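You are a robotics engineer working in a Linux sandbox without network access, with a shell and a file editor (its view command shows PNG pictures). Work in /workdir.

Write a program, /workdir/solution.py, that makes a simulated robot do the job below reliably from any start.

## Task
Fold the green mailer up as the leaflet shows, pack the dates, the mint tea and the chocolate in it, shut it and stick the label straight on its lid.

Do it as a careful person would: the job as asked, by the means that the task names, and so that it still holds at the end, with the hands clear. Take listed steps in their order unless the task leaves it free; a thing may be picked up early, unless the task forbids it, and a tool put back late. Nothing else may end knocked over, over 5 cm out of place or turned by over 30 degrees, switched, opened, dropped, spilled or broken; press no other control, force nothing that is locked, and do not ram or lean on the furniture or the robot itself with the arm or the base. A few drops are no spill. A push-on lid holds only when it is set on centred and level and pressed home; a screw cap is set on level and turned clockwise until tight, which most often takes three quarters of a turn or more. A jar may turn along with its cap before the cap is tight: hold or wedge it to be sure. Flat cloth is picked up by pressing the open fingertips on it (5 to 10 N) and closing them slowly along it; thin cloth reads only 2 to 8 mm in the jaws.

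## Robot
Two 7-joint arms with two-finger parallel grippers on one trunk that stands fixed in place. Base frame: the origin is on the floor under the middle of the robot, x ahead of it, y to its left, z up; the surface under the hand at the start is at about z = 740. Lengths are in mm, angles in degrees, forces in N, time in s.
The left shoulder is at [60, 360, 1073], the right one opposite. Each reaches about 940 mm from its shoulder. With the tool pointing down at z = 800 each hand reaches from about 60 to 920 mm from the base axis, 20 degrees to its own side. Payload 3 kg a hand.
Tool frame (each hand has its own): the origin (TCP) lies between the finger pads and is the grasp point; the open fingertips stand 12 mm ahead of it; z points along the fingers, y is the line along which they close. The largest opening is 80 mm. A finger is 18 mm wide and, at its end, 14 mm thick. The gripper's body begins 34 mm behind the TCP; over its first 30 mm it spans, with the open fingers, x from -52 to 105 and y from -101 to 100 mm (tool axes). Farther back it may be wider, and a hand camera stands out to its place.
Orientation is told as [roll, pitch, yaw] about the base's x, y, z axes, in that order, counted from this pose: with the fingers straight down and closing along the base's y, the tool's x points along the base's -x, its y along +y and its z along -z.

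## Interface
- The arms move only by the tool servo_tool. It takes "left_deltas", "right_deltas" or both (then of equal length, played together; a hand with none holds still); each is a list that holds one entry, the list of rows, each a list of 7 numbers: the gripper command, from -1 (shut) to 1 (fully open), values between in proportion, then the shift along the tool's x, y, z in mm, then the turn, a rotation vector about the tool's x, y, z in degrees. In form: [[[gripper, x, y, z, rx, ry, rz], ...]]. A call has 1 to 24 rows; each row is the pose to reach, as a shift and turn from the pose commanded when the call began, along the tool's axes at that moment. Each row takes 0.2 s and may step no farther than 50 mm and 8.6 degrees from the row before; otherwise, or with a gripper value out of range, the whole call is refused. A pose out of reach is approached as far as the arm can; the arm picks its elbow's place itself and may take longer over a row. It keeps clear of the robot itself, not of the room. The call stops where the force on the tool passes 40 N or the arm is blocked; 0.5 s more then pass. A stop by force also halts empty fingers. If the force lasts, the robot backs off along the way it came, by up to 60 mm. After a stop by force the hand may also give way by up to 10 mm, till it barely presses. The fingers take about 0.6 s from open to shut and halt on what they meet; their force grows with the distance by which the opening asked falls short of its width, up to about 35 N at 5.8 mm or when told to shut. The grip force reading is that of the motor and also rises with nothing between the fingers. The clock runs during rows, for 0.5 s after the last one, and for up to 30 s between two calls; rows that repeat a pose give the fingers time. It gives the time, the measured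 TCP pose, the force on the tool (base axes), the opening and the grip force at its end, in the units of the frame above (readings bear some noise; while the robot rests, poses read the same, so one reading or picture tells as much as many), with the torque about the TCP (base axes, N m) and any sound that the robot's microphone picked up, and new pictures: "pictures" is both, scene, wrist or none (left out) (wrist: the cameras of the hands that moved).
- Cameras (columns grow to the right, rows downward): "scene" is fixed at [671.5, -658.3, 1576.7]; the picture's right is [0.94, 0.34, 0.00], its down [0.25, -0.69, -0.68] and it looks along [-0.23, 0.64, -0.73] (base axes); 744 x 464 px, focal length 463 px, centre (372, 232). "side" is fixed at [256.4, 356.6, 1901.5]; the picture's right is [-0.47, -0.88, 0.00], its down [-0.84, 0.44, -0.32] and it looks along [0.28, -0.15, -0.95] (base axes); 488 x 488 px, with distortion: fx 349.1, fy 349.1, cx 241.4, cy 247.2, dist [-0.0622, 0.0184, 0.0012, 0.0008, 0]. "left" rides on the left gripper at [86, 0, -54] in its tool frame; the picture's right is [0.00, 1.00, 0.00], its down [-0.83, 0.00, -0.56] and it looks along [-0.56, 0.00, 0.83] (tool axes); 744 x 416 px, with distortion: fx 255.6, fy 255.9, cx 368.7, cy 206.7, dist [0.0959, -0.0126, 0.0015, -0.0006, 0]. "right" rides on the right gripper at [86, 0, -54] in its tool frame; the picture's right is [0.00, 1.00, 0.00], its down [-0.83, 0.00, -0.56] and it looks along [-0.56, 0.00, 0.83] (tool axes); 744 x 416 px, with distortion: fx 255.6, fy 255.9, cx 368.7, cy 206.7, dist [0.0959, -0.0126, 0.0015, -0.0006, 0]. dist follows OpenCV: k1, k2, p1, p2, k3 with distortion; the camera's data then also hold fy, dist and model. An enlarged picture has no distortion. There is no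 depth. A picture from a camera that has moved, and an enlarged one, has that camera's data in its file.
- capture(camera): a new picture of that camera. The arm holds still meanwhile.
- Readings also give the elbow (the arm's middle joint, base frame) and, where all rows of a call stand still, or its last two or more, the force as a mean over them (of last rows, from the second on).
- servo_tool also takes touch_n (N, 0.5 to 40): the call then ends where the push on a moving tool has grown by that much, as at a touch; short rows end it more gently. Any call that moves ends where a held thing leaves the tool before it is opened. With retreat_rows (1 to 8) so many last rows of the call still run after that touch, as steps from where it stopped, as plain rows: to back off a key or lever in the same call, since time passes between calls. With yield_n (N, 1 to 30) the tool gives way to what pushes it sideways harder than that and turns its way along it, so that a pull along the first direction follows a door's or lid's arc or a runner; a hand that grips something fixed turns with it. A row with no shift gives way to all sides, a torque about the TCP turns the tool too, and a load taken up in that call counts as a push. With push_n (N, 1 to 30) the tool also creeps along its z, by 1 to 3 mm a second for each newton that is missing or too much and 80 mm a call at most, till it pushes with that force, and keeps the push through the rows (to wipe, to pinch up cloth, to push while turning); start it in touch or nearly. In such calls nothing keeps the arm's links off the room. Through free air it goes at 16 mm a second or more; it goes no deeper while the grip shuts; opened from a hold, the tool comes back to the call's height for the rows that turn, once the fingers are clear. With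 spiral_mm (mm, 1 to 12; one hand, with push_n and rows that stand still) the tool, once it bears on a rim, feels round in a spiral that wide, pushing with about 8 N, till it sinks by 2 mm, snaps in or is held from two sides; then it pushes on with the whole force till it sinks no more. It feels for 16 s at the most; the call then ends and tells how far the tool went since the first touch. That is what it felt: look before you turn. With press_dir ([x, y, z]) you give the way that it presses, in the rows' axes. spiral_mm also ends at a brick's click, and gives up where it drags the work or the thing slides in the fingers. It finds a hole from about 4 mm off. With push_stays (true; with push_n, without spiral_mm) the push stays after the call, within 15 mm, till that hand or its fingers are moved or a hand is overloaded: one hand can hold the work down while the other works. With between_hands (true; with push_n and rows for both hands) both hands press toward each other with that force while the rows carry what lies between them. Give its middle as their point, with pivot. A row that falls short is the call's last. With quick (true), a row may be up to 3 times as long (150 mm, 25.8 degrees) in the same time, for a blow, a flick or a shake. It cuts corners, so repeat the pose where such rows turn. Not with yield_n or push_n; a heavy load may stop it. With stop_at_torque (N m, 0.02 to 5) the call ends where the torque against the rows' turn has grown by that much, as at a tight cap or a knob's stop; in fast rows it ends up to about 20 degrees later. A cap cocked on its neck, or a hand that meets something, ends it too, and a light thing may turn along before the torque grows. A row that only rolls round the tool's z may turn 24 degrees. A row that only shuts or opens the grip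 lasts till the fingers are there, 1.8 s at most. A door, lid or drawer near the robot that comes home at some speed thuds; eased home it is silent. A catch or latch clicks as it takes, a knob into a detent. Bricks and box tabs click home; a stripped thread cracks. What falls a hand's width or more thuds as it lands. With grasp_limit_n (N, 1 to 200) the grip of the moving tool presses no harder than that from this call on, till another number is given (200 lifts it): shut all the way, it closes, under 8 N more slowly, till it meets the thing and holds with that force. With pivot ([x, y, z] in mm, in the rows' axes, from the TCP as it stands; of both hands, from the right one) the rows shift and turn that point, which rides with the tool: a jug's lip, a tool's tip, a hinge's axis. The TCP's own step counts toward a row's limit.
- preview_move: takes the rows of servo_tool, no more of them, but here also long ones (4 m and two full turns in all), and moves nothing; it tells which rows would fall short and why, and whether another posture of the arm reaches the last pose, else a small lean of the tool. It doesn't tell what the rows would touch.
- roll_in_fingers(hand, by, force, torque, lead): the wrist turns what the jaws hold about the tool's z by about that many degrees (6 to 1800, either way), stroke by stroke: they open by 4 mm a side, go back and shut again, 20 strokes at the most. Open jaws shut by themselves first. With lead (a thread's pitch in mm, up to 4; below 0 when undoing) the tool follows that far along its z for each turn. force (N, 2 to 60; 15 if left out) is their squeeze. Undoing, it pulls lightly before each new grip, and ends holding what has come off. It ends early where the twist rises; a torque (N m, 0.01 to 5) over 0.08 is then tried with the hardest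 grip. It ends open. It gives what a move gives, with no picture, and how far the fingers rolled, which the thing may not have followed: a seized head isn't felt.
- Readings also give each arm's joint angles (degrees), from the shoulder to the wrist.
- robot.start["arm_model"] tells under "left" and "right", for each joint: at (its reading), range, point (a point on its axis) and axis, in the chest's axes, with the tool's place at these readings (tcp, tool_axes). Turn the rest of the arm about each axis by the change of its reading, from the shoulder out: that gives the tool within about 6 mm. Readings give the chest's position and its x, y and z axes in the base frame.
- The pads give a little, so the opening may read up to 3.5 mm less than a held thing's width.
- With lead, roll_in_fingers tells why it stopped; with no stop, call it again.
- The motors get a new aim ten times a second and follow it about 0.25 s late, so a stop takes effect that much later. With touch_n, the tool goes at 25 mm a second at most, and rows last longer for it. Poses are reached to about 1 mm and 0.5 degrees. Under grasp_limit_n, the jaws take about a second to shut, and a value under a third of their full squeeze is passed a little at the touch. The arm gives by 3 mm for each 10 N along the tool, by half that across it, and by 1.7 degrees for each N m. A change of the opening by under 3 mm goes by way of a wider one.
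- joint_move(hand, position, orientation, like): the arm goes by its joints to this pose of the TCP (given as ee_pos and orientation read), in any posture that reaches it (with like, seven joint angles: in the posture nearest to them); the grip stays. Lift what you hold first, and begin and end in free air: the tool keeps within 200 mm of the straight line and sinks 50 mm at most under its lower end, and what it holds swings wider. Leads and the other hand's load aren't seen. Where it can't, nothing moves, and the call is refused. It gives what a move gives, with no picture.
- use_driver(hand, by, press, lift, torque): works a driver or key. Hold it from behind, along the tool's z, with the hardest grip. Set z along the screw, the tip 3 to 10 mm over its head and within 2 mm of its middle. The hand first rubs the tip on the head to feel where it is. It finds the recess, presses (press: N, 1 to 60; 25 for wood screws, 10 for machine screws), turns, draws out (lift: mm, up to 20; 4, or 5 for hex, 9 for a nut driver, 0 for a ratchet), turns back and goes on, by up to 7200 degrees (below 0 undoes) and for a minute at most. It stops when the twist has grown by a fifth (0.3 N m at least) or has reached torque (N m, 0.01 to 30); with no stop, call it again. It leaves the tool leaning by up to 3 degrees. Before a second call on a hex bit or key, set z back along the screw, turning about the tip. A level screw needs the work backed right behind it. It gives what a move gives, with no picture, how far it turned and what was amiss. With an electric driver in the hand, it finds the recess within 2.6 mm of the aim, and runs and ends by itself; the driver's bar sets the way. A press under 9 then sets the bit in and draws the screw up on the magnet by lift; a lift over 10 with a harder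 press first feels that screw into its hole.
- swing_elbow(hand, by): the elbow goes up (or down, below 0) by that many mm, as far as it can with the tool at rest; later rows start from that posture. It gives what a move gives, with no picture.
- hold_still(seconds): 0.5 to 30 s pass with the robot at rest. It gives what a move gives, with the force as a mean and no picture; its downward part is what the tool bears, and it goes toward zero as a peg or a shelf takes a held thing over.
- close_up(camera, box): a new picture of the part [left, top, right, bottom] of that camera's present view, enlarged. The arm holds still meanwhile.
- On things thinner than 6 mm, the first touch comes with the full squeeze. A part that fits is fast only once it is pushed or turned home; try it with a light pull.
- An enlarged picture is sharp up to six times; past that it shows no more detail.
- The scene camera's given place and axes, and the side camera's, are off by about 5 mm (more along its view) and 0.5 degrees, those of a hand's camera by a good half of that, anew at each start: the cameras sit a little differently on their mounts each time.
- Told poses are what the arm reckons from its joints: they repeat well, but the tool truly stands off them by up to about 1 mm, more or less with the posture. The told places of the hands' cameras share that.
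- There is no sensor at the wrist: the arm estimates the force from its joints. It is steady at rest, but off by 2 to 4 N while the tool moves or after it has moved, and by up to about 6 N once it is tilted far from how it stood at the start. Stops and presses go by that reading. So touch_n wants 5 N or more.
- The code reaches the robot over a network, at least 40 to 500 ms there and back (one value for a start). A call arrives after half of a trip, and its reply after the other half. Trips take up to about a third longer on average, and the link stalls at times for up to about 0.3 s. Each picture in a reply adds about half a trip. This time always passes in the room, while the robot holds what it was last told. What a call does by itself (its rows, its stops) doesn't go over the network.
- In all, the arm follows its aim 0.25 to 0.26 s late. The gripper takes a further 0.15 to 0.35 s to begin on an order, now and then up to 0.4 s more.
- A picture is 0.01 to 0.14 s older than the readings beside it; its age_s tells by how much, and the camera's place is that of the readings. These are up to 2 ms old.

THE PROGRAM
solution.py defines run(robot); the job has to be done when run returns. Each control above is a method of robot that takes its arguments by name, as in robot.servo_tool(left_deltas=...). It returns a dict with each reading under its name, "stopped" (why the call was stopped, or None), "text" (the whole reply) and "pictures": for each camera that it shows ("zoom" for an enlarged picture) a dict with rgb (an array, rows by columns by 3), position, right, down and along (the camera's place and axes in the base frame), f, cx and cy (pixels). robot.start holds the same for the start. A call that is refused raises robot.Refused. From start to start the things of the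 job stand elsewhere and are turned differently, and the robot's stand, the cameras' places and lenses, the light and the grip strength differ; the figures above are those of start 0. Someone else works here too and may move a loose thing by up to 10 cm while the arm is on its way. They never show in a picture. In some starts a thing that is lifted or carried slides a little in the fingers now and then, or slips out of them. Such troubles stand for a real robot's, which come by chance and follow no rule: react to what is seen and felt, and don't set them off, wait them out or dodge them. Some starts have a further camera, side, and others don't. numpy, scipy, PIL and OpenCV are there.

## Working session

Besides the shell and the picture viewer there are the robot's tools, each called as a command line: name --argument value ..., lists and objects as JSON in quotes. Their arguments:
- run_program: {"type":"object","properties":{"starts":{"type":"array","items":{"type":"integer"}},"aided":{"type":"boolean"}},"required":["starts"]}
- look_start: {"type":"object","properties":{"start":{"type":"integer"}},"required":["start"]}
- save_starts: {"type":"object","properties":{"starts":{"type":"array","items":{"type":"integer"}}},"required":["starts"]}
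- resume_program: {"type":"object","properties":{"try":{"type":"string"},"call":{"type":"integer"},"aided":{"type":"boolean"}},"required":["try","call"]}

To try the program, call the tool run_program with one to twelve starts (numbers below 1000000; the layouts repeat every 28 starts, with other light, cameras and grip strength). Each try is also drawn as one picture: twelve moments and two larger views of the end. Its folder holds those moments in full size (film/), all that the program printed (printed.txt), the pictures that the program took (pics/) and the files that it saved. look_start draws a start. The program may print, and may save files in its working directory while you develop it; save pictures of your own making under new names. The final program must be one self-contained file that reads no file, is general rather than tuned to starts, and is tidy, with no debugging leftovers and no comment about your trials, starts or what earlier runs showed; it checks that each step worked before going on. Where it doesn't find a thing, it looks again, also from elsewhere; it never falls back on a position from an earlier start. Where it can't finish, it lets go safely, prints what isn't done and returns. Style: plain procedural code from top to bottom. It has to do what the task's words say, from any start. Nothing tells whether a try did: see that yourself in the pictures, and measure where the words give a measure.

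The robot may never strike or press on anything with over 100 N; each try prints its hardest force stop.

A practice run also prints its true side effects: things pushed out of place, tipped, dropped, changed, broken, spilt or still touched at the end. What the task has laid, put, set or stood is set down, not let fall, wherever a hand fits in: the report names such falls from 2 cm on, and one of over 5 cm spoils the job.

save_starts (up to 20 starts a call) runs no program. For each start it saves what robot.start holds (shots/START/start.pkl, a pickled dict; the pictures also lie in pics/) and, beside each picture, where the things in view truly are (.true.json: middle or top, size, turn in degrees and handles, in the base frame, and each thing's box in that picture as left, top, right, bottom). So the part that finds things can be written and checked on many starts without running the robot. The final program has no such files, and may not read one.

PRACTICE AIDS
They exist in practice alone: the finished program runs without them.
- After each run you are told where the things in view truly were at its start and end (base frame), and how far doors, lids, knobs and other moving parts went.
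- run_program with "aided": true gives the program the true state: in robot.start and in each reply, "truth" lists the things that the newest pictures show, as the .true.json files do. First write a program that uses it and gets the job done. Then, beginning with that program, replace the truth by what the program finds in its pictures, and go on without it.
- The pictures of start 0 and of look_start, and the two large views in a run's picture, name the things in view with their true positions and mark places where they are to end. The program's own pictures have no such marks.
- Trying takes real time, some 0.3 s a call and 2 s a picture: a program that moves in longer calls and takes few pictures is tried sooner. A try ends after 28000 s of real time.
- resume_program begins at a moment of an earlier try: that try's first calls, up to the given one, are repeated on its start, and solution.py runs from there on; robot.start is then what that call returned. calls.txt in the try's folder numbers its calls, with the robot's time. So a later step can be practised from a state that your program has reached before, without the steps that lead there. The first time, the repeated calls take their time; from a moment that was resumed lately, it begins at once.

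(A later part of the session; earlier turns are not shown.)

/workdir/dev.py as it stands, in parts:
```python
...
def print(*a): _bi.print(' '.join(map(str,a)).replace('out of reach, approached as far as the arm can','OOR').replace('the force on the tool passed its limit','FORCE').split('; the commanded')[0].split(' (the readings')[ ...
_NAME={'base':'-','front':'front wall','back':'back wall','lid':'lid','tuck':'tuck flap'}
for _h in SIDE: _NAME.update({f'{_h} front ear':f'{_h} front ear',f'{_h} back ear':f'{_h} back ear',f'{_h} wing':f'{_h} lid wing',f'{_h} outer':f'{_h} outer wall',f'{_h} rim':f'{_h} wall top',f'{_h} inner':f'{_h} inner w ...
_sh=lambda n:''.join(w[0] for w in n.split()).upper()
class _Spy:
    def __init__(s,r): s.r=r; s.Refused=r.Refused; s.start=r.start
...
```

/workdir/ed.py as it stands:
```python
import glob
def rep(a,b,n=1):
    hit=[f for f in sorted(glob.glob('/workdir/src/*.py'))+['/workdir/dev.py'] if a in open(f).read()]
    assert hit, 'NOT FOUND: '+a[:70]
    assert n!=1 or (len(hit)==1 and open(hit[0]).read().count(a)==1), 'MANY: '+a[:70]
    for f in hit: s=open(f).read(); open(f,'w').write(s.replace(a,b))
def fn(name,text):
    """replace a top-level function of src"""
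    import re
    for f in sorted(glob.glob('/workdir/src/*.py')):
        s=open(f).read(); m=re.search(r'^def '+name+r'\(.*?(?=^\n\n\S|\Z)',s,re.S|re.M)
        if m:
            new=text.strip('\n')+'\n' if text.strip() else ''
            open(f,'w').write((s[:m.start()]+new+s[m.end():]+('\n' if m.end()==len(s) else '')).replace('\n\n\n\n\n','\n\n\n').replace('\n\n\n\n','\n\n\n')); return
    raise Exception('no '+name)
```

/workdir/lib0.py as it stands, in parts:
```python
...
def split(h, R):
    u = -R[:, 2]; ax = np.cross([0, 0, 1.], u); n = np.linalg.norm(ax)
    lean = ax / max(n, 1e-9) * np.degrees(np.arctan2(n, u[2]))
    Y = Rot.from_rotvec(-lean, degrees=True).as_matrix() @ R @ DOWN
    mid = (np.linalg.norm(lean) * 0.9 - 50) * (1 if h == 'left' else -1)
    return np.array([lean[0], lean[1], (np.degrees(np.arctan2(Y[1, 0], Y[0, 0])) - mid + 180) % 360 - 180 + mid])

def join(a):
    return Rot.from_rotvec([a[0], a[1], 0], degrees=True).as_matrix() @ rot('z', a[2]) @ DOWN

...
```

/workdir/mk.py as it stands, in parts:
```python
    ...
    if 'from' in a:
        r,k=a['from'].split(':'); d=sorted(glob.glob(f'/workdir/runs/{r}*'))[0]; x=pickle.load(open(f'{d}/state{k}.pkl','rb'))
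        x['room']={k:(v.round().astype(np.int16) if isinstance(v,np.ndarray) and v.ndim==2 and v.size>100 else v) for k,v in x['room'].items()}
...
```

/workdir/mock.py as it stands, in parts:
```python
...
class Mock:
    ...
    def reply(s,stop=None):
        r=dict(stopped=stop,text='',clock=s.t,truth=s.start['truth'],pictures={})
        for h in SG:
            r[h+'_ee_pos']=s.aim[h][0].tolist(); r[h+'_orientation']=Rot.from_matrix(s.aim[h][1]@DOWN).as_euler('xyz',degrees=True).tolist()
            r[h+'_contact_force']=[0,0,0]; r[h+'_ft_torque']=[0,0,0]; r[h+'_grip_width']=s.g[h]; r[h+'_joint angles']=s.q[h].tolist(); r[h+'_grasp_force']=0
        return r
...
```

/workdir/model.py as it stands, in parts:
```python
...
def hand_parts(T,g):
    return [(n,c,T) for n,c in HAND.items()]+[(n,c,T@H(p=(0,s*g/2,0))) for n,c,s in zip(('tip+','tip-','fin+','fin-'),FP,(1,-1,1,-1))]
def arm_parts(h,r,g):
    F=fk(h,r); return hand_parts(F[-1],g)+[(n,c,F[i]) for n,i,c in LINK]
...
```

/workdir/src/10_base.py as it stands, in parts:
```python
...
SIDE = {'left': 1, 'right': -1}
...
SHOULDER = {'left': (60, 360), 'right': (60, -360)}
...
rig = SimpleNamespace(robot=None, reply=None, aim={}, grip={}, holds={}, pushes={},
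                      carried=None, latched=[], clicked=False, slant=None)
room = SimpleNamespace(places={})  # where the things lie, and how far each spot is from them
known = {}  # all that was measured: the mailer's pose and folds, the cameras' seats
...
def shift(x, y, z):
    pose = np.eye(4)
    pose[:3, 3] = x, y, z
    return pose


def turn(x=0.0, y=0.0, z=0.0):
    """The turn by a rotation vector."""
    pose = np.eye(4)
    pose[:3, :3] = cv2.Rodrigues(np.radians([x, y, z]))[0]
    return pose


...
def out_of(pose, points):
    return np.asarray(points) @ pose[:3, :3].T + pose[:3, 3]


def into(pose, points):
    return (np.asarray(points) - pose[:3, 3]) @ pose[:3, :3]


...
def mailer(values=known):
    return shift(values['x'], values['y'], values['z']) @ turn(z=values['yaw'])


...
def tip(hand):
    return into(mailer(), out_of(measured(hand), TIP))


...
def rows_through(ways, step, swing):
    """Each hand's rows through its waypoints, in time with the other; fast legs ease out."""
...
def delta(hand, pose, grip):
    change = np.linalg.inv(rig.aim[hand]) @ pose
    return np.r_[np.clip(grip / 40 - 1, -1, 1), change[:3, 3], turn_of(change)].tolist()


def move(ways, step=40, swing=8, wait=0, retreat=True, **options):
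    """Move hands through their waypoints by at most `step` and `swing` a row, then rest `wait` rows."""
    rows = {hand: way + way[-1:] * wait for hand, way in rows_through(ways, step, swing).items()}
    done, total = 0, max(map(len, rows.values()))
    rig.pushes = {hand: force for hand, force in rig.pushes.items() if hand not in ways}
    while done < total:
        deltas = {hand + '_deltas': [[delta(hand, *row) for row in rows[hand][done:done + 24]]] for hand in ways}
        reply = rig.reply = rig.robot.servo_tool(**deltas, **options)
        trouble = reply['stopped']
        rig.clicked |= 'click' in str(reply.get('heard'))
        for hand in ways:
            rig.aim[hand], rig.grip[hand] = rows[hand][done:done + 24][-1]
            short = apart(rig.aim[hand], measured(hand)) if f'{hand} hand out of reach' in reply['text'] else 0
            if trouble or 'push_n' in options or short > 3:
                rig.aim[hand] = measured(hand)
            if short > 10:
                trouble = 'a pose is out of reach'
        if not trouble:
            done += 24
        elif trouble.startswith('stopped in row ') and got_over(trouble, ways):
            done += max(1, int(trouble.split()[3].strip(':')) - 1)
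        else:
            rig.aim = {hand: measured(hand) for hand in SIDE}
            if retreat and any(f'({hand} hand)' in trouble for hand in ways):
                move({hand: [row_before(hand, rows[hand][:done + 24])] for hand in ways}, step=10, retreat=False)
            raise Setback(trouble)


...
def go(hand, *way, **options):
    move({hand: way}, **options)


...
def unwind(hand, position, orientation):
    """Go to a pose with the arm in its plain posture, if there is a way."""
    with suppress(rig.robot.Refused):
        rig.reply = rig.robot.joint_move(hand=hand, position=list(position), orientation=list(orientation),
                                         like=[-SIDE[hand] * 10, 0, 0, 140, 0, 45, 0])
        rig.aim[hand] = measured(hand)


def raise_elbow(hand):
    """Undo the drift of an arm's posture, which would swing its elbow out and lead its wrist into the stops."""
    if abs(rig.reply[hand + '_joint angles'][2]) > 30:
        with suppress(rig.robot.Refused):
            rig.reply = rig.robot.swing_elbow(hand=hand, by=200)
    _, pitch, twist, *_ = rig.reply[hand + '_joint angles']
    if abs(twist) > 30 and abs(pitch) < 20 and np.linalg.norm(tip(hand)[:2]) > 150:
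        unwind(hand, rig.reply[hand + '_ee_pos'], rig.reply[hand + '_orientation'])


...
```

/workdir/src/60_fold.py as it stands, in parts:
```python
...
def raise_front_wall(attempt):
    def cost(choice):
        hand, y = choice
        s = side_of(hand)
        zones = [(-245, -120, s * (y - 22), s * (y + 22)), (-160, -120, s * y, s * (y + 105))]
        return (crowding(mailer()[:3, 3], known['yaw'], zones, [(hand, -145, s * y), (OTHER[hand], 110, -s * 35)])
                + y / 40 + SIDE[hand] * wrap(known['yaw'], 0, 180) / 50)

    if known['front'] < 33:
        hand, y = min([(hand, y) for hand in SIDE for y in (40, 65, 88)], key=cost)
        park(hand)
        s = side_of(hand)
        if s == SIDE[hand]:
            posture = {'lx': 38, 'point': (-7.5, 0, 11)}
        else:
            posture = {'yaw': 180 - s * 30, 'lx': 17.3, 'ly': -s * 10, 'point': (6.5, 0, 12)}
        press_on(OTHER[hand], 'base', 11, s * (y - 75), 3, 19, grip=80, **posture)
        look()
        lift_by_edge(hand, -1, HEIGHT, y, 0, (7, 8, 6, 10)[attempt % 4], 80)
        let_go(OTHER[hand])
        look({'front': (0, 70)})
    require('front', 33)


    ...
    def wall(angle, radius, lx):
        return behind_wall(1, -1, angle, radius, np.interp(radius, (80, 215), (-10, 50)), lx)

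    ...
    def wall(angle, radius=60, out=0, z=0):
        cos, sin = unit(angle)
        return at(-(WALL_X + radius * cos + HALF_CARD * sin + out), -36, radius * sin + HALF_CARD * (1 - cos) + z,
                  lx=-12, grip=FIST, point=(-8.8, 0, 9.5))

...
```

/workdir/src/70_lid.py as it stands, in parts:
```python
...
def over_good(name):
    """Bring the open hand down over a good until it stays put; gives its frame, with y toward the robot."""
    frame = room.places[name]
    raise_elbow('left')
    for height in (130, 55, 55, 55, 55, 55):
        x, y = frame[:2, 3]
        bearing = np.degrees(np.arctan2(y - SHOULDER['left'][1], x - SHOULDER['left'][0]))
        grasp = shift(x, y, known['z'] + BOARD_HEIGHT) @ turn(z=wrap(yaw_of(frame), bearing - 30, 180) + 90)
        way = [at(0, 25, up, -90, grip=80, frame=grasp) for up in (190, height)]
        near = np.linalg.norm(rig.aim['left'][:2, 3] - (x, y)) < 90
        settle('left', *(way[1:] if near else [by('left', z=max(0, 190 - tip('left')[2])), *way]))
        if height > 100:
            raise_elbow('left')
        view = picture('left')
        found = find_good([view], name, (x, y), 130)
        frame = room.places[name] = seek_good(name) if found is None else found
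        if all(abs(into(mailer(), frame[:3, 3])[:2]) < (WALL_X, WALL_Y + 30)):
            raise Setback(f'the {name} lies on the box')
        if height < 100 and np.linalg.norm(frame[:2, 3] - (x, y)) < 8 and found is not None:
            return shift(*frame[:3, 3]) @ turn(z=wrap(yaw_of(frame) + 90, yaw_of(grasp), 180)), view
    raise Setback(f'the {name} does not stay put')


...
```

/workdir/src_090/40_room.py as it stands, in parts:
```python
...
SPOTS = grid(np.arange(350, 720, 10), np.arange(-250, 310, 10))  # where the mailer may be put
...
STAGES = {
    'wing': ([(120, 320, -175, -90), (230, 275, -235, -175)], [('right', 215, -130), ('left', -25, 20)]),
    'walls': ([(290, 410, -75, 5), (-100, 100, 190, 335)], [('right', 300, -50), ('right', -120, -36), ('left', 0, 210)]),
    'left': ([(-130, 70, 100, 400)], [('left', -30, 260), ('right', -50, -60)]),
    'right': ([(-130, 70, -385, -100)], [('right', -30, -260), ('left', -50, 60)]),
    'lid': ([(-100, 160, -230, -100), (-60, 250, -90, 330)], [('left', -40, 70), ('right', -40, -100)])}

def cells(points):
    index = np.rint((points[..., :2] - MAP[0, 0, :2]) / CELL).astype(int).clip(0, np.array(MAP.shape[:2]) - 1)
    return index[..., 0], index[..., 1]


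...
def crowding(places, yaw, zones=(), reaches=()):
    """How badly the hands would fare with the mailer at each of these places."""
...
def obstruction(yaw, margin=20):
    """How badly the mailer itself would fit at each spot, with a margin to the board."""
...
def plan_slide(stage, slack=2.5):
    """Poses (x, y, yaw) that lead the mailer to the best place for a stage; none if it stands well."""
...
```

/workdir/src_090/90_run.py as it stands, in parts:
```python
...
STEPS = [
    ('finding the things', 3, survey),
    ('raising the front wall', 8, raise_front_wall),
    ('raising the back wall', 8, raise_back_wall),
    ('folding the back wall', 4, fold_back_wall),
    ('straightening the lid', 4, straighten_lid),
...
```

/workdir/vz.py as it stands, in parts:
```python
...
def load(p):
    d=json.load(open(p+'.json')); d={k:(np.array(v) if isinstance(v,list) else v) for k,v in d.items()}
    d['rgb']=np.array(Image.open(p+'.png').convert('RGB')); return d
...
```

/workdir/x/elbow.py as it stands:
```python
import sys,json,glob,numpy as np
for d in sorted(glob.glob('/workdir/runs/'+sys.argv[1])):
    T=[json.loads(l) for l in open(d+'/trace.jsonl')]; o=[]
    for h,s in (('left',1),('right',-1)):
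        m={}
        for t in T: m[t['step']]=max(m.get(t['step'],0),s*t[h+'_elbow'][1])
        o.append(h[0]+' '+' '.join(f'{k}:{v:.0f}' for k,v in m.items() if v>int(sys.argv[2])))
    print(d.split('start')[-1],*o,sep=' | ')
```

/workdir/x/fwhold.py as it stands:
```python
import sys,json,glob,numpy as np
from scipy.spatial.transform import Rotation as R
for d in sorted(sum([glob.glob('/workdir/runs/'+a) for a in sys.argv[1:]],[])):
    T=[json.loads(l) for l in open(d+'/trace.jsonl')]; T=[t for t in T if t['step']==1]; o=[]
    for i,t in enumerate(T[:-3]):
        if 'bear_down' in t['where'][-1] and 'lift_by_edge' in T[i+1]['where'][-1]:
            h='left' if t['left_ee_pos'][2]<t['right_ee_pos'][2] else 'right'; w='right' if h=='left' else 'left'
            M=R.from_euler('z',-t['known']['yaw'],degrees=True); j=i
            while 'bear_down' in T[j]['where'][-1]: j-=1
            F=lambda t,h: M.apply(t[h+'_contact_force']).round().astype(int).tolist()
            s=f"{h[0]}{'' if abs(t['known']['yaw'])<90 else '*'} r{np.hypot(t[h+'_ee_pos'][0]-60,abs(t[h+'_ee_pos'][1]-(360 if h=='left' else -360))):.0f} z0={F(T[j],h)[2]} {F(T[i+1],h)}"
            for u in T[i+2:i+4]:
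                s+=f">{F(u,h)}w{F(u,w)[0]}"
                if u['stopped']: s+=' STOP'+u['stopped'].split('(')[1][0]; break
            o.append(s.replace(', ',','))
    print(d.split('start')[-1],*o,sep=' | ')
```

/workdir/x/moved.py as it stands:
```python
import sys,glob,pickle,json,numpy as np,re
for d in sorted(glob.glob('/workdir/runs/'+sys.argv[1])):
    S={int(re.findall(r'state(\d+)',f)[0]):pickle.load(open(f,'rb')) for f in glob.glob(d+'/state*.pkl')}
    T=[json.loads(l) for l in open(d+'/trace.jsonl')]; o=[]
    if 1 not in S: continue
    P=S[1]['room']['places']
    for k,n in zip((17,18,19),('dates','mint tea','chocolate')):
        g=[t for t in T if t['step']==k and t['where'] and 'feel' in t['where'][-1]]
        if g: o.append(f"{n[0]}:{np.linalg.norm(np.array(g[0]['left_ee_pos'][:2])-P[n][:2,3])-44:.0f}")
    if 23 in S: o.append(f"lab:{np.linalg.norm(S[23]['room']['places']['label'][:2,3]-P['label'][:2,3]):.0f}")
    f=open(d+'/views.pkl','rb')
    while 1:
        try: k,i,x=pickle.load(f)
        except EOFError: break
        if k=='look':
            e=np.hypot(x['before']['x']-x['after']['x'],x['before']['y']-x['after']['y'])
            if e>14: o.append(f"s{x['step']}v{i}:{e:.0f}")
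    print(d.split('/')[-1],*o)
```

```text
truly, at the start (base frame, mm): green mailer middle [523.0, -4.0, 741.0], turned -116.0 degrees; dates middle [614.0, 397.0, 757.0], turned -113.0 degrees; green mailer inside top [527.0, -6.0, 743.0], turned -116.0 degrees; mint tea middle [535.0, 429.0, 757.0], turned -113.0 degrees; chocolate middle [457.0, 462.0, 757.0], turned -113.0 degrees; label middle [538.0, -263.0, 815.0], turned -115.0 degrees; green mailer right outer wall middle [461.0, -130.0, 741.0], turned to -0.0 degrees (shut 90.0, open 0.0); green mailer right front ear middle [391.0, -76.0, 741.0], turned to -0.0 degrees (shut 90.0, open 0.0); green mailer right wall top middle [444.0, -165.0, 741.0], turned to 0.0 degrees (shut 90.0, open 0.0); green mailer front wall middle [445.0, 35.0, 741.0], turned to 0.0 degrees (shut 90.0, open 0.0); green mailer right back ear middle [547.0, -152.0, 741.0], turned to 0.0 degrees (shut 90.0, open 0.0); green mailer back wall middle [602.0, -43.0, 741.0], turned to -0.0 degrees (shut 90.0, open 0.0); green mailer right inner wall middle [427.0, -200.0, 741.0], turned to 0.0 degrees (shut 90.0, open 0.0); beige work board middle [535.0, 429.0, 744.0], turned -113.0 degrees; green mailer right lid wing middle [626.0, -187.0, 741.0], turned to 0.0 degrees (shut 90.0, open 0.0); label feeder middle [581.0, -283.0, 777.0], turned -115.0 degrees
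truly, at the end (base frame, mm): green mailer middle [459.0, 56.0, 741.0], turned -91.0 degrees; dates middle [465.0, 62.0, 751.0], turned -91.0 degrees; green mailer inside top [463.0, 56.0, 743.0], turned -91.0 degrees; mint tea middle [464.0, 59.0, 767.0], turned 89.0 degrees; label middle [457.0, 40.0, 814.0], turned -90.0 degrees; green mailer right wall top middle [456.0, -44.0, 814.0], turned to 94.3 degrees (shut 90.0, open 0.0); green mailer left wall top middle [461.0, 156.0, 815.0], turned to 86.0 degrees (shut 90.0, open 0.0); green mailer right outer wall middle [456.0, -47.0, 778.0], turned to 89.7 degrees (shut 90.0, open 0.0); green mailer left outer wall middle [461.0, 160.0, 778.0], turned to 89.6 degrees (shut 90.0, open 0.0); green mailer right front ear middle [424.0, -43.0, 778.0], turned to 89.4 degrees (shut 90.0, open 0.0); green mailer left front ear middle [429.0, 157.0, 778.0], turned to 89.4 degrees (shut 90.0, open 0.0); green mailer right lid wing middle [459.0, -34.0, 785.0], turned to 93.5 degrees (shut 90.0, open 0.0); green mailer left lid wing middle [463.0, 146.0, 786.0], turned to 95.2 degrees (shut 90.0, open 0.0); green mailer left inner wall middle [461.0, 153.0, 779.0], turned to 93.5 degrees (shut 90.0, open 0.0); green mailer right inner wall middle [456.0, -40.0, 778.0], turned to 85.2 degrees (shut 90.0, open 0.0); green mailer left back ear middle [489.0, 156.0, 776.0], turned to 89.5 degrees (shut 90.0, open 0.0)
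truly, parts that move: green mailer right outer wall turns from 90 (shut) to 0 (open) degrees: -0 at the start, -0 to 90.4 on the way, 89.7 at the end; green mailer right front ear turns from 90 (shut) to 0 (open) degrees: -0 at the start, -16.1 to 150 on the way, 89.4 at the end; green mailer right wall top turns from 90 (shut) to 0 (open) degrees: 0 at the start, -0.1 to 96.2 on the way, 94.3 at the end; green mailer front wall turns from 90 (shut) to 0 (open) degrees: 0 at the start, 0 to 143.8 on the way, 84.8 at the end; green mailer right back ear turns from 90 (shut) to 0 (open) degrees: 0 at the start, -27.8 to 142.9 on the way, 89.8 at the end; green mailer back wall turns from 90 (shut) to 0 (open) degrees: -0 at the start, -0 to 148 on the way, 91.1 at the end; green mailer right inner wall turns from 90 (shut) to 0 (open) degrees: 0 at the start, -0.1 to 110.8 on the way, 85.2 at the end; green mailer right lid wing turns from 90 (shut) to 0 (open) degrees: 0 at the start, 0 to 160.1 on the way, 93.5 at the end

start 503141: the program ran to its end; ended at 1106 s after 501 calls; force stops 0; side effects: none; picture: runs/091_start503141/film.png
truly, at the start (base frame, mm): green mailer middle [439.0, -92.0, 741.0], turned -70.0 degrees; dates middle [527.0, 271.0, 757.0], turned 161.0 degrees; green mailer inside top [443.0, -91.0, 743.0], turned -70.0 degrees; mint tea middle [554.0, 352.0, 757.0], turned 161.0 degrees; chocolate middle [581.0, 433.0, 757.0], turned 161.0 degrees; label middle [450.0, -420.0, 815.0], turned -84.0 degrees; green mailer right back ear middle [562.0, -179.0, 741.0], turned to 0.0 degrees (shut 90.0, open 0.0); green mailer right lid wing middle [643.0, -146.0, 741.0], turned to 0.0 degrees (shut 90.0, open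 0.0); green mailer right wall top middle [500.0, -262.0, 741.0], turned to 0.0 degrees (shut 90.0, open 0.0); green mailer right outer wall middle [486.0, -224.0, 741.0], turned to -0.0 degrees (shut 90.0, open 0.0); green mailer right inner wall middle [513.0, -298.0, 741.0], turned to 0.0 degrees (shut 90.0, open 0.0); beige work board middle [554.0, 352.0, 744.0], turned 161.0 degrees; green mailer back wall middle [522.0, -63.0, 741.0], turned to -0.0 degrees (shut 90.0, open 0.0); label feeder middle [497.0, -415.0, 777.0], turned -84.0 degrees; green mailer lid middle [604.0, -34.0, 741.0], turned to -0.0 degrees (shut 90.0, open 0.0); green mailer right front ear middle [399.0, -237.0, 741.0], turned to -0.0 degrees (shut 90.0, open 0.0)
truly, at the end (base frame, mm): green mailer middle [427.0, -45.0, 741.0], turned -91.0 degrees; dates middle [433.0, -42.0, 751.0], turned 89.0 degrees; green mailer inside top [431.0, -45.0, 743.0], turned -91.0 degrees; mint tea middle [433.0, -44.0, 767.0], turned 89.0 degrees; chocolate middle [433.0, -44.0, 783.0], turned 89.0 degrees; label middle [426.0, -60.0, 814.0], turned -92.0 degrees; green mailer right wall top middle [425.0, -145.0, 814.0], turned to 94.6 degrees (shut 90.0, open 0.0); green mailer left wall top middle [429.0, 56.0, 815.0], turned to 85.4 degrees (shut 90.0, open 0.0); green mailer right outer wall middle [425.0, -148.0, 778.0], turned to 89.7 degrees (shut 90.0, open 0.0); green mailer left outer wall middle [429.0, 59.0, 778.0], turned to 89.6 degrees (shut 90.0, open 0.0); green mailer right lid wing middle [428.0, -135.0, 785.0], turned to 94.4 degrees (shut 90.0, open 0.0); green mailer right front ear middle [394.0, -144.0, 778.0], turned to 89.4 degrees (shut 90.0, open 0.0); green mailer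 right inner wall middle [426.0, -141.0, 778.0], turned to 84.9 degrees (shut 90.0, open 0.0); green mailer left lid wing middle [431.0, 45.0, 785.0], turned to 94.5 degrees (shut 90.0, open 0.0); green mailer left inner wall middle [429.0, 52.0, 779.0], turned to 94.0 degrees (shut 90.0, open 0.0); green mailer left front ear middle [397.0, 56.0, 778.0], turned to 89.4 degrees (shut 90.0, open 0.0)
truly, parts that move: green mailer right back ear turns from 90 (shut) to 0 (open) degrees: 0 at the start, -27.4 to 148.9 on the way, 89.5 at the end; green mailer right lid wing turns from 90 (shut) to 0 (open) degrees: 0 at the start, -0.1 to 162.5 on the way, 94.4 at the end; green mailer right wall top turns from 90 (shut) to 0 (open) degrees: 0 at the start, 0 to 95 on the way, 94.6 at the end; green mailer right outer wall turns from 90 (shut) to 0 (open) degrees: -0 at the start, -0 to 90.4 on the way, 89.7 at the end; green mailer right inner wall turns from 90 (shut) to 0 (open) degrees: 0 at the start, 0 to 110.1 on the way, 84.9 at the end; green mailer back wall turns from 90 (shut) to 0 (open) degrees: -0 at the start, -0 to 147.6 on the way, 91.1 at the end; green mailer lid turns from 90 (shut) to 0 (open) degrees: -0 at the start, -95.1 to 92.9 on the way, 91.6 at the end; green mailer right front ear turns from 90 (shut) to 0 (open) degrees: -0 at the start, -18 to 149.8 on the way, 89.4 at the end

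start 400774: the program ran to its end; ended at 1163 s after 545 calls; force stops 0; side effects: none; picture: runs/091_start400774/film.png
truly, at the start (base frame, mm): green mailer middle [595.0, 55.0, 741.0], turned -72.0 degrees; dates middle [630.0, 406.0, 757.0], turned -83.0 degrees; green mailer inside top [599.0, 57.0, 743.0], turned -72.0 degrees; mint tea middle [546.0, 396.0, 757.0], turned -83.0 degrees; chocolate middle [461.0, 385.0, 757.0], turned -83.0 degrees; label middle [527.0, -306.0, 815.0], turned -85.0 degrees; green mailer left inner wall middle [529.0, 264.0, 741.0], turned to 0.0 degrees (shut 90.0, open 0.0); green mailer right outer wall middle [637.0, -78.0, 741.0], turned to -0.0 degrees (shut 90.0, open 0.0); green mailer left wall top middle [541.0, 227.0, 741.0], turned to 0.0 degrees (shut 90.0, open 0.0); green mailer right back ear middle [714.0, -36.0, 741.0], turned to 0.0 degrees (shut 90.0, open 0.0); green mailer right wall top middle [649.0, -116.0, 741.0], turned to 0.0 degrees (shut 90.0, open 0.0); green mailer left front ear middle [475.0, 146.0, 741.0], turned to -0.0 degrees (shut 90.0, open 0.0); beige work board middle [546.0, 396.0, 744.0], turned -83.0 degrees; green mailer right inner wall middle [661.0, -153.0, 741.0], turned to 0.0 degrees (shut 90.0, open 0.0); green mailer left outer wall middle [553.0, 189.0, 741.0], turned to -0.0 degrees (shut 90.0, open 0.0); green mailer right front ear middle [550.0, -88.0, 741.0], turned to -0.0 degrees (shut 90.0, open 0.0)
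truly, at the end (base frame, mm): green mailer middle [473.0, 25.0, 741.0], turned -91.0 degrees; dates middle [477.0, 28.0, 751.0], turned -91.0 degrees; green mailer inside top [477.0, 25.0, 743.0], turned -91.0 degrees; mint tea middle [477.0, 26.0, 767.0], turned -91.0 degrees; chocolate middle [477.0, 25.0, 783.0], turned -91.0 degrees; label middle [472.0, 9.0, 814.0], turned -92.0 degrees; green mailer right wall top middle [472.0, -75.0, 814.0], turned to 94.5 degrees (shut 90.0, open 0.0); green mailer left wall top middle [475.0, 125.0, 815.0], turned to 84.9 degrees (shut 90.0, open 0.0); green mailer right outer wall middle [472.0, -79.0, 778.0], turned to 89.7 degrees (shut 90.0, open 0.0); green mailer left outer wall middle [475.0, 128.0, 778.0], turned to 89.6 degrees (shut 90.0, open 0.0); green mailer right front ear middle [440.0, -75.0, 778.0], turned to 89.4 degrees (shut 90.0, open 0.0); green mailer right lid wing middle [475.0, -66.0, 785.0], turned to 93.7 degrees (shut 90.0, open 0.0); green mailer left front ear middle [443.0, 125.0, 778.0], turned to 89.4 degrees (shut 90.0, open 0.0); green mailer right inner wall middle [472.0, -72.0, 778.0], turned to 84.9 degrees (shut 90.0, open 0.0); green mailer left lid wing middle [477.0, 115.0, 785.0], turned to 94.5 degrees (shut 90.0, open 0.0); green mailer left inner wall middle [475.0, 121.0, 779.0], turned to 94.5 degrees (shut 90.0, open 0.0)
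truly, parts that move: green mailer left inner wall turns from 90 (shut) to 0 (open) degrees: 0 at the start, -0.1 to 109.6 on the way, 94.5 at the end; green mailer right outer wall turns from 90 (shut) to 0 (open) degrees: -0 at the start, -0 to 90.3 on the way, 89.7 at the end; green mailer left wall top turns from 90 (shut) to 0 (open) degrees: 0 at the start, -0.6 to 92.5 on the way, 84.9 at the end; green mailer right back ear turns from 90 (shut) to 0 (open) degrees: 0 at the start, -27.8 to 145.9 on the way, 89.5 at the end; green mailer right wall top turns from 90 (shut) to 0 (open) degrees: 0 at the start, 0 to 95 on the way, 94.5 at the end; green mailer left front ear turns from 90 (shut) to 0 (open) degrees: -0 at the start, -16.8 to 149.3 on the way, 89.4 at the end; green mailer right inner wall turns from 90 (shut) to 0 (open) degrees: 0 at the start, 0 to 113.5 on the way, 84.9 at the end; green mailer left outer wall turns from 90 (shut) to 0 (open) degrees: -0 at the start, -0 to 90.3 on the way, 89.6 at the end

start 735991: the program ran to its end; ended at 1308 s after 529 calls; force stops 0; side effects: none; picture: runs/091_start735991/film.png
truly, at the start (base frame, mm): green mailer middle [529.0, 5.0, 741.0], turned -56.0 degrees; dates middle [602.0, 381.0, 757.0], turned -138.0 degrees; green mailer inside top [533.0, 7.0, 743.0], turned -56.0 degrees; mint tea middle [545.0, 444.0, 757.0], turned -138.0 degrees; chocolate middle [488.0, 506.0, 757.0], turned -138.0 degrees; label middle [543.0, -359.0, 815.0], turned -63.0 degrees; beige work board middle [545.0, 444.0, 744.0], turned -138.0 degrees; green mailer right back ear middle [669.0, -49.0, 741.0], turned to 0.0 degrees (shut 90.0, open 0.0); green mailer left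 lid wing middle [608.0, 200.0, 741.0], turned to 0.0 degrees (shut 90.0, open 0.0); green mailer right outer wall middle [607.0, -111.0, 741.0], turned to -0.0 degrees (shut 90.0, open 0.0); green mailer back wall middle [603.0, 54.0, 741.0], turned to -0.0 degrees (shut 90.0, open 0.0); green mailer right wall top middle [629.0, -145.0, 741.0], turned to 0.0 degrees (shut 90.0, open 0.0); green mailer right front ear middle [525.0, -145.0, 741.0], turned to -0.0 degrees (shut 90.0, open 0.0); leaflet middle [837.0, 411.0, 873.0], turned -88.0 degrees; green mailer front wall middle [456.0, -43.0, 741.0], turned to -0.0 degrees (shut 90.0, open 0.0); green mailer right lid wing middle [740.0, 2.0, 741.0], turned to 0.0 degrees (shut 90.0, open 0.0)
truly, at the end (base frame, mm): green mailer middle [469.0, 26.0, 741.0], turned -91.0 degrees; green mailer inside top [473.0, 26.0, 743.0], turned -91.0 degrees; mint tea middle [475.0, 26.0, 767.0], turned 89.0 degrees; chocolate middle [473.0, 26.0, 783.0], turned 89.0 degrees; label middle [468.0, 10.0, 814.0], turned -94.0 degrees; green mailer left wall top middle [471.0, 126.0, 815.0], turned to 84.7 degrees (shut 90.0, open 0.0); green mailer right wall top middle [467.0, -75.0, 814.0], turned to 94.3 degrees (shut 90.0, open 0.0); green mailer right outer wall middle [467.0, -78.0, 778.0], turned to 89.7 degrees (shut 90.0, open 0.0); green mailer left outer wall middle [471.0, 129.0, 778.0], turned to 89.7 degrees (shut 90.0, open 0.0); green mailer right front ear middle [436.0, -74.0, 778.0], turned to 89.4 degrees (shut 90.0, open 0.0); green mailer left front ear middle [439.0, 126.0, 778.0], turned to 89.4 degrees (shut 90.0, open 0.0); green mailer right lid wing middle [470.0, -65.0, 785.0], turned to 94.0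 degrees (shut 90.0, open 0.0); green mailer left lid wing middle [473.0, 115.0, 786.0], turned to 95.0 degrees (shut 90.0, open 0.0); green mailer left inner wall middle [471.0, 122.0, 780.0], turned to 94.7 degrees (shut 90.0, open 0.0); green mailer right inner wall middle [467.0, -71.0, 778.0], turned to 85.1 degrees (shut 90.0, open 0.0); green mailer right back ear middle [495.0, -75.0, 776.0], turned to 89.5 degrees (shut 90.0, open 0.0)
truly, parts that move: green mailer right back ear turns from 90 (shut) to 0 (open) degrees: 0 at the start, -25.7 to 147.8 on the way, 89.5 at the end; green mailer left lid wing turns from 90 (shut) to 0 (open) degrees: 0 at the start, -7.2 to 162.1 on the way, 95 at the end; green mailer right outer wall turns from 90 (shut) to 0 (open) degrees: -0 at the start, -0 to 90.4 on the way, 89.7 at the end; green mailer back wall turns from 90 (shut) to 0 (open) degrees: -0 at the start, -0 to 147.1 on the way, 91.1 at the end; green mailer right wall top turns from 90 (shut) to 0 (open) degrees: 0 at the start, 0 to 95 on the way, 94.3 at the end; green mailer right front ear turns from 90 (shut) to 0 (open) degrees: -0 at the start, -19.8 to 145.7 on the way, 89.4 at the end; green mailer front wall turns from 90 (shut) to 0 (open) degrees: -0 at the start, -0 to 145.2 on the way, 84.8 at the end; green mailer right lid wing turns from 90 (shut) to 0 (open) degrees: 0 at the start, 0 to 160.2 on the way, 94 at the end
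```

```bash
cd /workdir && cp -r src src_091; sed -n '/^#9/,$p' runs/091_start898214/log.txt | grep -v -e raise_elbow -e ^Setback| cut -c1-150; grep -H -E "^Setback|FORCE" runs/091*/log.txt | grep -v 898214 | sed 's/runs.091_start//; s/.log.txt//' | cut -c1-150; python3 x/elbow.py '091*' 480 | grep : ; grep -h "off square" runs/09[01]*/log.txt | cut -d' ' -f4| tr '\n' ' '; python3 x/moved.py '091_start898214'
```

```text
#9 [211] t=493 changing hands
  [219] v66 q.99(367) (533,26,-17) err(0.1,-0.3,-0.1)
#10 [220] t=509 folding the right ears
  [223] v68 q.97(312) (534,26,-17) err(1.0,-0.1,-0.2)
  [231] v70 q.99(250) (535,27,-17) err(-0.2,0.8,0.3)
  ![236] ['fold_ears:1065'] stopped in row 8 (right hand): FORCE at 40 N
  T RFE=21
  [246] v72 q.97(449) (537,26,-16) err(0.4,-0.2,-0.4) RFE=25/21
  [249] v74 q.97(326) (537,27,-16) err(-0.1,0.5,-0.4)
  [257] v76 q.99(242) (537,26,-16) err(0.4,1.3,-0.3)
  ![262] ['fold_ears:1065'] stopped in row 9 (right hand): FORCE at 40 N
  T RFE=25
  [272] v78 q.98(455) (539,25,-16) err(1.0,0.2,-0.3)
  [275] v80 q.97(327) (539,26,-16) err(0.7,1.0,-0.3)
  [283] v82 q.98(236) (539,26,-16) err(0.3,0.8,-0.1)
  ![288] ['fold_ears:1065'] stopped in row 9 (right hand): FORCE at 40 N
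  T F=87
  [298] v84 q.98(455) (540,25,-16) err(0.5,-0.1,-0.1)
  [301] v86 q.97(327) (540,26,-16) err(-0.0,0.6,-0.1)
  [309] v88 q.98(236) (540,26,-16) err(-0.1,0.6,-0.1)
  ![314] ['fold_ears:1065'] stopped in row 8 (right hand): FORCE at 40 N
Not done: folding the right ears; rolling the righ
END t= 732.9
209267:Setback in packing the mint tea: stopped in row 17 (left hand): the arm was blocked (forearm on something outside)
352088:  ![168] ['roll_side_wall:1197', 'curl_side_flap:1151'] stopped in row 14 (right hand): FORCE at 40 N
372314:Setback in raising the front wall: the front stands at 2 degrees
400774:Setback in raising the front wall: the front stands at 3 degrees
735991:Setback in packing the chocolate: stopped in row 10 (left hand): the held thing left the tool
794109:  ![26] ['raise_front_wall:968', 'lift_by_edge:943'] stopped in row 2 (left hand): FORCE at 40 N
794109:Setback in raising the front wall: stopped in row 2 (left hand): FORCE at 40 N
863607:Setback in raising the front wall: the front stands at 5 degrees
910088:  ![25] ['raise_front_wall:968', 'lift_by_edge:942'] stopped in row 11 (right hand): FORCE at 40 N
910088:Setback in raising the front wall: stopped in row 11 (right hand): FORCE at 40 N
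209267 | l 18:582 | r 
352088 | l  | r 5:554
372314 | l 17:518 | r 
2.2 0.7 1.2 1.7 0.4 1.8 1.3 0.1 0.3 1.9 0.8 2.3 0.4 1.4 0.8 0.8 0.8 2.9 2.2 1.7 1.4 1.0 091_start898214 s2v19:27 s3v37:15
```

```bash
cd /workdir && python3 x/fwhold.py '091*' | sed 's/z0=[-0-9]* //g' | cut -c1-140; python3 - <<'E'
import json
T=[json.loads(l) for l in open('/workdir/runs/091_start209267/trace.jsonl')]
b=[i for i,r in enumerate(T) if 'blocked' in str(r['stopped'])][0]
for r in T[b-19:b+1]:
    if any(k in r['where'][-1] for k in('elbow','over_good','unwind','approach','look_into','pack:142')): print(r['n'],r['where'][-1],[round(v) for v in r['left_joint angles']],[round(v) for v in r['left_elbow']])
E
```

```text
209267 | r r535 [-4,-4,21]>[-1,-1,22]w-11>[2,-1,18]w-3
352088 | r r589 [-5,-4,20]>[-1,-1,17]w-10>[2,0,16]w-6
372314 | l r531 [-2,6,16]>[0,4,14]w-11>[3,3,13]w-1 | l r533 [-2,6,17]>[1,4,15]w-13>[3,4,14]w-6
400774 | l r598 [-5,6,17]>[-1,3,15]w-12>[0,3,14]w-2 | l r602 [-5,6,18]>[-1,4,16]w-12>[1,3,15]w-6
503141 | r r468 [-7,1,17]>[-1,0,14]w-12>[1,1,13]w-6
524951 | r r559 [-4,-6,18]>[0,-3,16]w-10>[3,-1,15]w-7
735991 | l r561 [-3,5,20]>[-1,3,19]w-15>[1,-1,16]w-3
794109 | l r460 [-3,5,20]>[-1,5,18]w-13>[1,0,1]w0 STOPl | l r464 [-3,8,20]>[-1,6,19]w-13>[2,3,16]w-5
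863607 | l r569 [-4,6,20]>[-1,3,18]w-10>[1,2,18]w-1 | l r572 [-5,5,18]>[-1,3,16]w-13>[0,2,16]w-6
896566 | r r486 [-4,-3,17]>[1,-2,16]w-5>[3,-2,16]w-4
898214 | l r548 [-3,5,19]>[-2,4,18]w-14>[3,0,17]w-7
910088 | r r599 [-1,-6,16]>[5,-1,2]w0 STOPr | r r603 [-1,-5,15]>[2,-4,12]w-13>[5,-4,11]w-6
322 over_good:1322 [-15, -4, 6, 156, 1, 29, 18] [117, 367, 1394]
324 over_good:1322 [-15, 10, 4, 155, -3, 15, 20] [190, 388, 1371]
330 pack:1425 [142, -9, -119, 145, -16, 32, -55] [176, 359, 1378]
331 approach:797 [158, -39, -115, 122, -48, 50, -18] [298, 375, 1297]
334 pack:1428 [159, -46, -116, 122, -56, 51, -14] [322, 383, 1266]
335 pack:1429 [159, -60, -117, 119, -72, 54, -7] [359, 397, 1200]
338 look_into_box:1379 [164, -57, -101, 108, -63, 93, -7] [346, 359, 1230]
341 raise_elbow:257 [164, -57, -101, 108, -63, 93, -7] [346, 359, 1230]
342 over_good:1322 [98, -48, -82, 141, -58, 67, 56] [171, 572, 1295]
```

```bash
cd /workdir && cat > /tmp/t.py <<'E'
exec(open('/workdir/ld.py').read())
import model
s=pickle.load(open('/workdir/runs/091_start898214/state10.pkl','rb')); known.update(s['known']); vars(room).update(s['room']); vars(rig).update(s['rig'])
print('edge',room.edge,'path',plan_slide('right'), plan_slide('right',0)[-1:])
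away=np.linalg.norm(SPOTS[...,:2]-[known['x'],known['y']],axis=-1).argmin()
print('here obs',obstruction(known['yaw']).flat[away],'crowd',crowding(SPOTS,known['yaw'],*STAGES['right']).flat[away])
for y in range(-25,6,5):
    c=((SPOTS[...,0]-470)/60)**2+((SPOTS[...,1]-30)/150)**2+(y/12)**2; o=obstruction(y); k=crowding(SPOTS,y,*STAGES['right']); i=(c+o+k).argmin(); print(y,SPOTS.reshape(-1,3)[i][:2],round(c.flat[i],1),round(o.flat[i],1),round(k.flat[i],1))
r=[json.loads(l) for l in open('/workdir/runs/091_start898214/trace.jsonl')]; r=[t for t in r if t['n']==236][0]
F=shift(609,-311,740)@turn(z=17)
for n,c,T in model.arm_parts('right',r['right_joint angles'],80):
    P=out_of(T,c.V); low=P[P[:,2]<740+90]
    if len(low) and not n.startswith(('tip','fin')):
        m=into(mailer(),low); f=into(F,low); print(n,'mailer',m.min(0).round(),m.max(0).round(),'feeder',f.min(0).round(),f.max(0).round())
E
python3 /tmp/t.py
```

```text
edge 440.0 path [] [(np.float64(530.0), np.float64(170.0), np.float64(0.0))]
here obs 0.0 crowd 0.0
-25 [530.  50.] 5.4 0.0 0.0
-20 [530.  30.] 3.8 0.0 0.0
-15 [530.  30.] 2.6 0.0 0.0
-10 [530. 110.] 2.0 0.0 0.0
-5 [530. 160.] 1.9 0.0 0.0
0 [530. 170.] 1.9 0.0 0.0
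5 [530. 170.] 2.0 0.0 0.0
body mailer [ -63. -263.   27.] [ 139. -181.   65.] feeder [-169.   55.   27.] [ 38. 225.  65.]
blk mailer [  21. -261.    6.] [  56. -218.   47.] feeder [-102.   97.    6.] [-50. 151.  47.]
l7 mailer [ -53. -315.   51.] [  82. -255.   87.] feeder [-177.   53.   51.] [-49. 157.  87.]
plug mailer [  79. -244.   72.] [ 142. -233.   84.] feeder [-46.  63.  72.] [ 12. 106.  84.]
l6 mailer [  16. -315.   82.] [  54. -311.   87.] feeder [-135.   54.   82.] [-105.   77.   87.]
```

```bash
cd /workdir && cat > /tmp/e.py <<'E'
exec(open('/workdir/ed.py').read())
rep(''' and np.linalg.norm(tip(hand)[:2]) > 150:
''',''':
''')
rep('''    frame = room.places[name]
    raise_elbow('left')
''','''    frame = room.places[name]
''')
rep('''        deltas = {hand + '_deltas': [[delta(hand, *row) for row in rows[hand][done:done + 24]]] for hand in ways}
''','''        end = done + (4 if step >= 25 and 'left' in ways and mind_left_elbow() else 24)
        deltas = {hand + '_deltas': [[delta(hand, *row) for row in rows[hand][done:end]]] for hand in ways}
''')
rep("rows[hand][done:done + 24][-1]","rows[hand][:end][-1]")
rep("            done += 24\n","            done = end\n")
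rep("rows[hand][:done + 24]","rows[hand][:end]")
rep('''def move(ways,''','''def swing_elbow_up(hand):
    with suppress(rig.robot.Refused):
        rig.reply = rig.robot.swing_elbow(hand=hand, by=200)


def mind_left_elbow():
    """Tells whether the arm is so twisted that a long move would swing its elbow out to the room's wall."""
    twisted = abs(rig.reply['left_joint angles'][2]) > 60
    if twisted and rig.reply['left_elbow'][1] > SHOULDER['left'][1] + 70:
        swing_elbow_up('left')
    return twisted


def move(ways,''')
rep('''        with suppress(rig.robot.Refused):
            rig.reply = rig.robot.swing_elbow(hand=hand, by=200)
    _, pitch''','''        swing_elbow_up(hand)
    _, pitch''')
rep("(7, 8, 6, 10)[attempt % 4]","(8, 8, 7, 10)[attempt % 4]")
E
python3 /tmp/e.py; cat > x/zones.py <<'E'
# low parts of the hands (from the planned rows) and arms (from traces) that stick out of the stage zones
exec(open('/workdir/ld.py').read())
import model
ST={'wing':(2,),'walls':(3,4,5),'left':(7,8),'right':(10,11,12),'lid':(14,15,16,21)}
P=[]
def move(ways,step=40,swing=8,**o):
    for h,rows in rows_through(ways,15,8).items():
        for p,g in rows:
            P.extend(into(mailer(),out_of(T,c.V)) for n,c,T in model.hand_parts(p,g))
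        rig.aim[h],rig.grip[h]=rows[-1]
def settle(h,*w,**o): go(h,*w)
measured=lambda h:rig.aim[h]
opening=lambda h:5
for n in 'look require dwell bear_down keep_pushing raise_elbow lay_out latch_side_wall'.split(): globals()[n]=lambda *a,**k:None
plan_slide=lambda *a:[]
def picture(h): raise Setback
for stage,steps in ST.items():
    P.clear()
    for k in steps:
        s=pickle.load(open(f'/workdir/runs/091_start503141/state{k}.pkl','rb')); known.update(s['known']); vars(rig).update(s['rig'])
        if k==4: known['lid']=8
        if k==8: known['back']=80
        with suppress(Setback): STEPS[k][2](0,*STEPS[k][3:])
    for d in glob.glob('/workdir/runs/091_start[3-7]*'):
        for l in open(d+'/trace.jsonl'):
            t=json.loads(l)
            if t['step'] in steps and not any(w.startswith(('slide','lay_out','clear')) for w in t['where']):
                for h in SIDE: P.extend(into(mailer(t['known']),out_of(T,c.V)) for n,c,T in model.arm_parts(h,t[h+'_joint angles'],40) if n[0]=='l' or n=='plug')
    Q=np.vstack(P); Q=Q[Q[:,2]<85]
    zs=STAGES[stage][0]+[(-52,52,-103,103)]
    d=np.min([np.hypot(np.maximum(0,np.maximum(a-Q[:,0],Q[:,0]-b)),np.maximum(0,np.maximum(c-Q[:,1],Q[:,1]-e))) for a,b,c,e in zs],axis=0)
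    o=[]
    for y in range(-440,440,40):
        m=(Q[:,1]>=y)&(Q[:,1]<y+40)&(d>8)
        for q in (Q[m&(Q[:,0]<0)],Q[m&(Q[:,0]>=0)]):
            if len(q): o.append(f'y{q[:,1].min():.0f}..{q[:,1].max():.0f} x{q[:,0].min():.0f}..{q[:,0].max():.0f} z{q[:,2].min():.0f}')
    print(stage,*o,sep=' | ')
E
python3 x/zones.py
```

```text
wing | y-241..-241 x188..199 z82 | y-232..-207 x164..212 z60 | y-198..-183 x176..313 z57 | y-117..-115 x109..111 z50 | y-79..-77 x122..225 z51 | y117..117 x-24..-23 z56 | y117..117 x7..9 z48 | y121..121 x-26..-26 z64 | y121..121 x12..14 z55
walls | y-137..-133 x-157..-3 z72 | y-63..-40 x-233..-63 z30 | y-60..-41 x265..282 z48 | y-40..-9 x-233..-63 z30 | y-39..-0 x60..281 z29 | y5..38 x60..140 z29 | y61..65 x-157..-107 z73 | y62..62 x63..67 z81 | y166..166 x-17..-17 z71 | y166..166 x17..17 z71
left | y-70..-49 x-113..-63 z50 | y109..113 x97..101 z52 | y120..160 x78..125 z6 | y162..193 x-143..-139 z27 | y160..200 x78..143 z6 | y202..237 x-145..-139 z27 | y200..240 x79..143 z27 | y247..275 x-145..-141 z64 | y240..273 x79..142 z64 | y287..312 x-141..-141 z48 | y324..358 x-141..-140 z48 | y370..370 x-140..-140 z83
right | y-397..-370 x-140..-20 z73 | y-358..-324 x-141..-140 z48 | y-312..-287 x-141..-141 z48 | y-275..-248 x-142..-141 z64 | y-273..-240 x78..145 z64 | y-237..-202 x-143..-139 z27 | y-240..-200 x79..145 z27 | y-193..-162 x-143..-139 z27 | y-200..-160 x79..143 z6 | y-160..-120 x78..125 z6 | y-113..-109 x97..101 z52 | y49..70 x-111..-63 z50
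lid | y66..69 x-71..-71 z82 | y84..120 x-130..-71 z47 | y120..121 x-138..-121 z56 | y172..187 x-133..-70 z46 | y203..205 x-132..-113 z58 | y347..359 x93..113 z81 | y362..365 x-63..-3 z53 | y362..364 x2..20 z60 | y421..429 x94..183 z30
```

```bash
cd /workdir && cat > /tmp/e.py <<'E'
exec(open('/workdir/ed.py').read())
rep("([(120, 320, -175, -90), (230, 275, -235, -175)],","([(120, 320, -195, -90), (165, 275, -235, -195)],")
rep("([(-130, 70, 100, 400)],","([(-140, 70, 100, 400), (70, 145, 120, 275)],")
rep("([(-130, 70, -385, -100)],","([(-140, 70, -390, -100), (70, 145, -275, -120)],")
E
python3 /tmp/e.py; cat > x/plans.py <<'E'
exec(open('/workdir/ld.py').read())
import re
ns={'np':np,'grid':grid}; t=open('/workdir/src_091/40_room.py').read(); exec(t[:t.index('def cells')],ns); OLD=ns['STAGES']
by_layout={int(d.split('start')[1])%28:d for d in sorted(glob.glob('/workdir/runs/0[789]*')) if glob.glob(d+'/state14.pkl') and d.split('/')[-1]>'077'}
for lay,d in sorted(by_layout.items()):
    o=[]
    for stage,k in (('wing',2),('left',7),('right',10)):
        s=pickle.load(open(f'{d}/state{k}.pkl','rb')); known.update(s['known']); vars(room).update(s['room']); r=[]
        for S in (OLD,STAGES):
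            b=[]
            for y in range(-25,26,5):
                c=((SPOTS[...,0]-470)/60)**2+((SPOTS[...,1]-30)/150)**2+(y/12)**2; ob=obstruction(y); cr=crowding(SPOTS,y,*S[stage]); i=(c+ob+cr).argmin()
                b.append((round((c+ob+cr).flat[i],1),*SPOTS.reshape(-1,3)[i][:2].astype(int),y,round(ob.flat[i]+cr.flat[i],1)))
            r.append(min(b))
        if r[1][0]-r[0][0]>.3 or r[1][4]>1: o.append(stage+' '+' > '.join(','.join(map(str,x)) for x in r))
    if o: print(lay,*o,sep=' | ')
print(len(by_layout),sorted(set(range(28))-set(by_layout)))
E
python3 x/plans.py
```

```text
6 | right 4.9,500,80,-25,0.2 > 7.5,440,170,10,5.7
28 []
```

```bash
cd /workdir && cat > /tmp/t.py <<'E'
exec(open('/workdir/ld.py').read())
for run in ('091_start896566','091_start898214'):
    s=pickle.load(open(f'/workdir/runs/{run}/state10.pkl','rb')); known.update(s['known']); vars(room).update(s['room']); vars(rig).update(s['rig'])
    k=pickle.load(open(f'/workdir/runs/{run}/state11.pkl','rb'))['known'] if '566' in run else known
    print('edge',room.edge,'went',[round(k[n]) for n in('x','y','yaw')],'plan',np.round(plan_slide('right')[-1:]))
    for y in range(-25,16,5):
        c=((SPOTS[...,0]-470)/60)**2+((SPOTS[...,1]-30)/150)**2+(y/12)**2; o=obstruction(y); Z,Re=STAGES['right']; k=[crowding(SPOTS,y,[z]) for z in Z]+[crowding(SPOTS,y,(),Re)]; i=(c+o+sum(k)).argmin(); print(y,SPOTS.reshape(-1,3)[i][:2],[float(round(a.flat[i],1)) for a in (c,o,*k)],end='; ')
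    print()
E
python3 /tmp/t.py
```

```text
edge 295.0 went [502, 81, -25] plan [[440. 170.  10.]]
-25 [480.  90.] [4.5, 1.6, 0.0, 0.5, 1.3]; -20 [460.  90.] [3.0, 6.2, 0.0, 0.7, 2.6]; -15 [440.  80.] [1.9, 2.1, 0.0, 2.8, 5.4]; -10 [410. 130.] [2.1, 1.6, 0.0, 0.0, 4.8]; -5 [420. 180.] [1.9, 0.2, 0.0, 0.0, 8.6]; 0 [430. 170.] [1.3, 1.6, 0.7, 0.0, 5.3]; 5 [430. 170.] [1.5, 0.0, 0.0, 0.0, 6.2]; 10 [440. 170.] [1.8, 1.6, 0.0, 0.0, 4.2]; 15 [440. 170.] [2.7, 0.2, 1.4, 0.0, 4.6]; 
edge 440.0 went [533, 26, -17] plan [[530. 170.   0.]]
-25 [530.  70.] [5.4, 0.0, 0.0, 0.0, 0.0]; -20 [530.  80.] [3.9, 0.0, 0.0, 0.0, 0.0]; -15 [530.  90.] [2.7, 0.0, 0.0, 0.0, 0.0]; -10 [530. 120.] [2.1, 0.0, 0.0, 0.0, 0.0]; -5 [530. 170.] [2.0, 0.0, 0.0, 0.0, 0.0]; 0 [530. 170.] [1.9, 0.0, 0.0, 0.0, 0.0]; 5 [530. 170.] [2.0, 0.0, 0.0, 0.0, 0.0]; 10 [530. 170.] [2.6, 0.0, 0.0, 0.0, 0.0]; 15 [530. 170.] [3.4, 0.0, 0.0, 0.0, 0.0]; 
```

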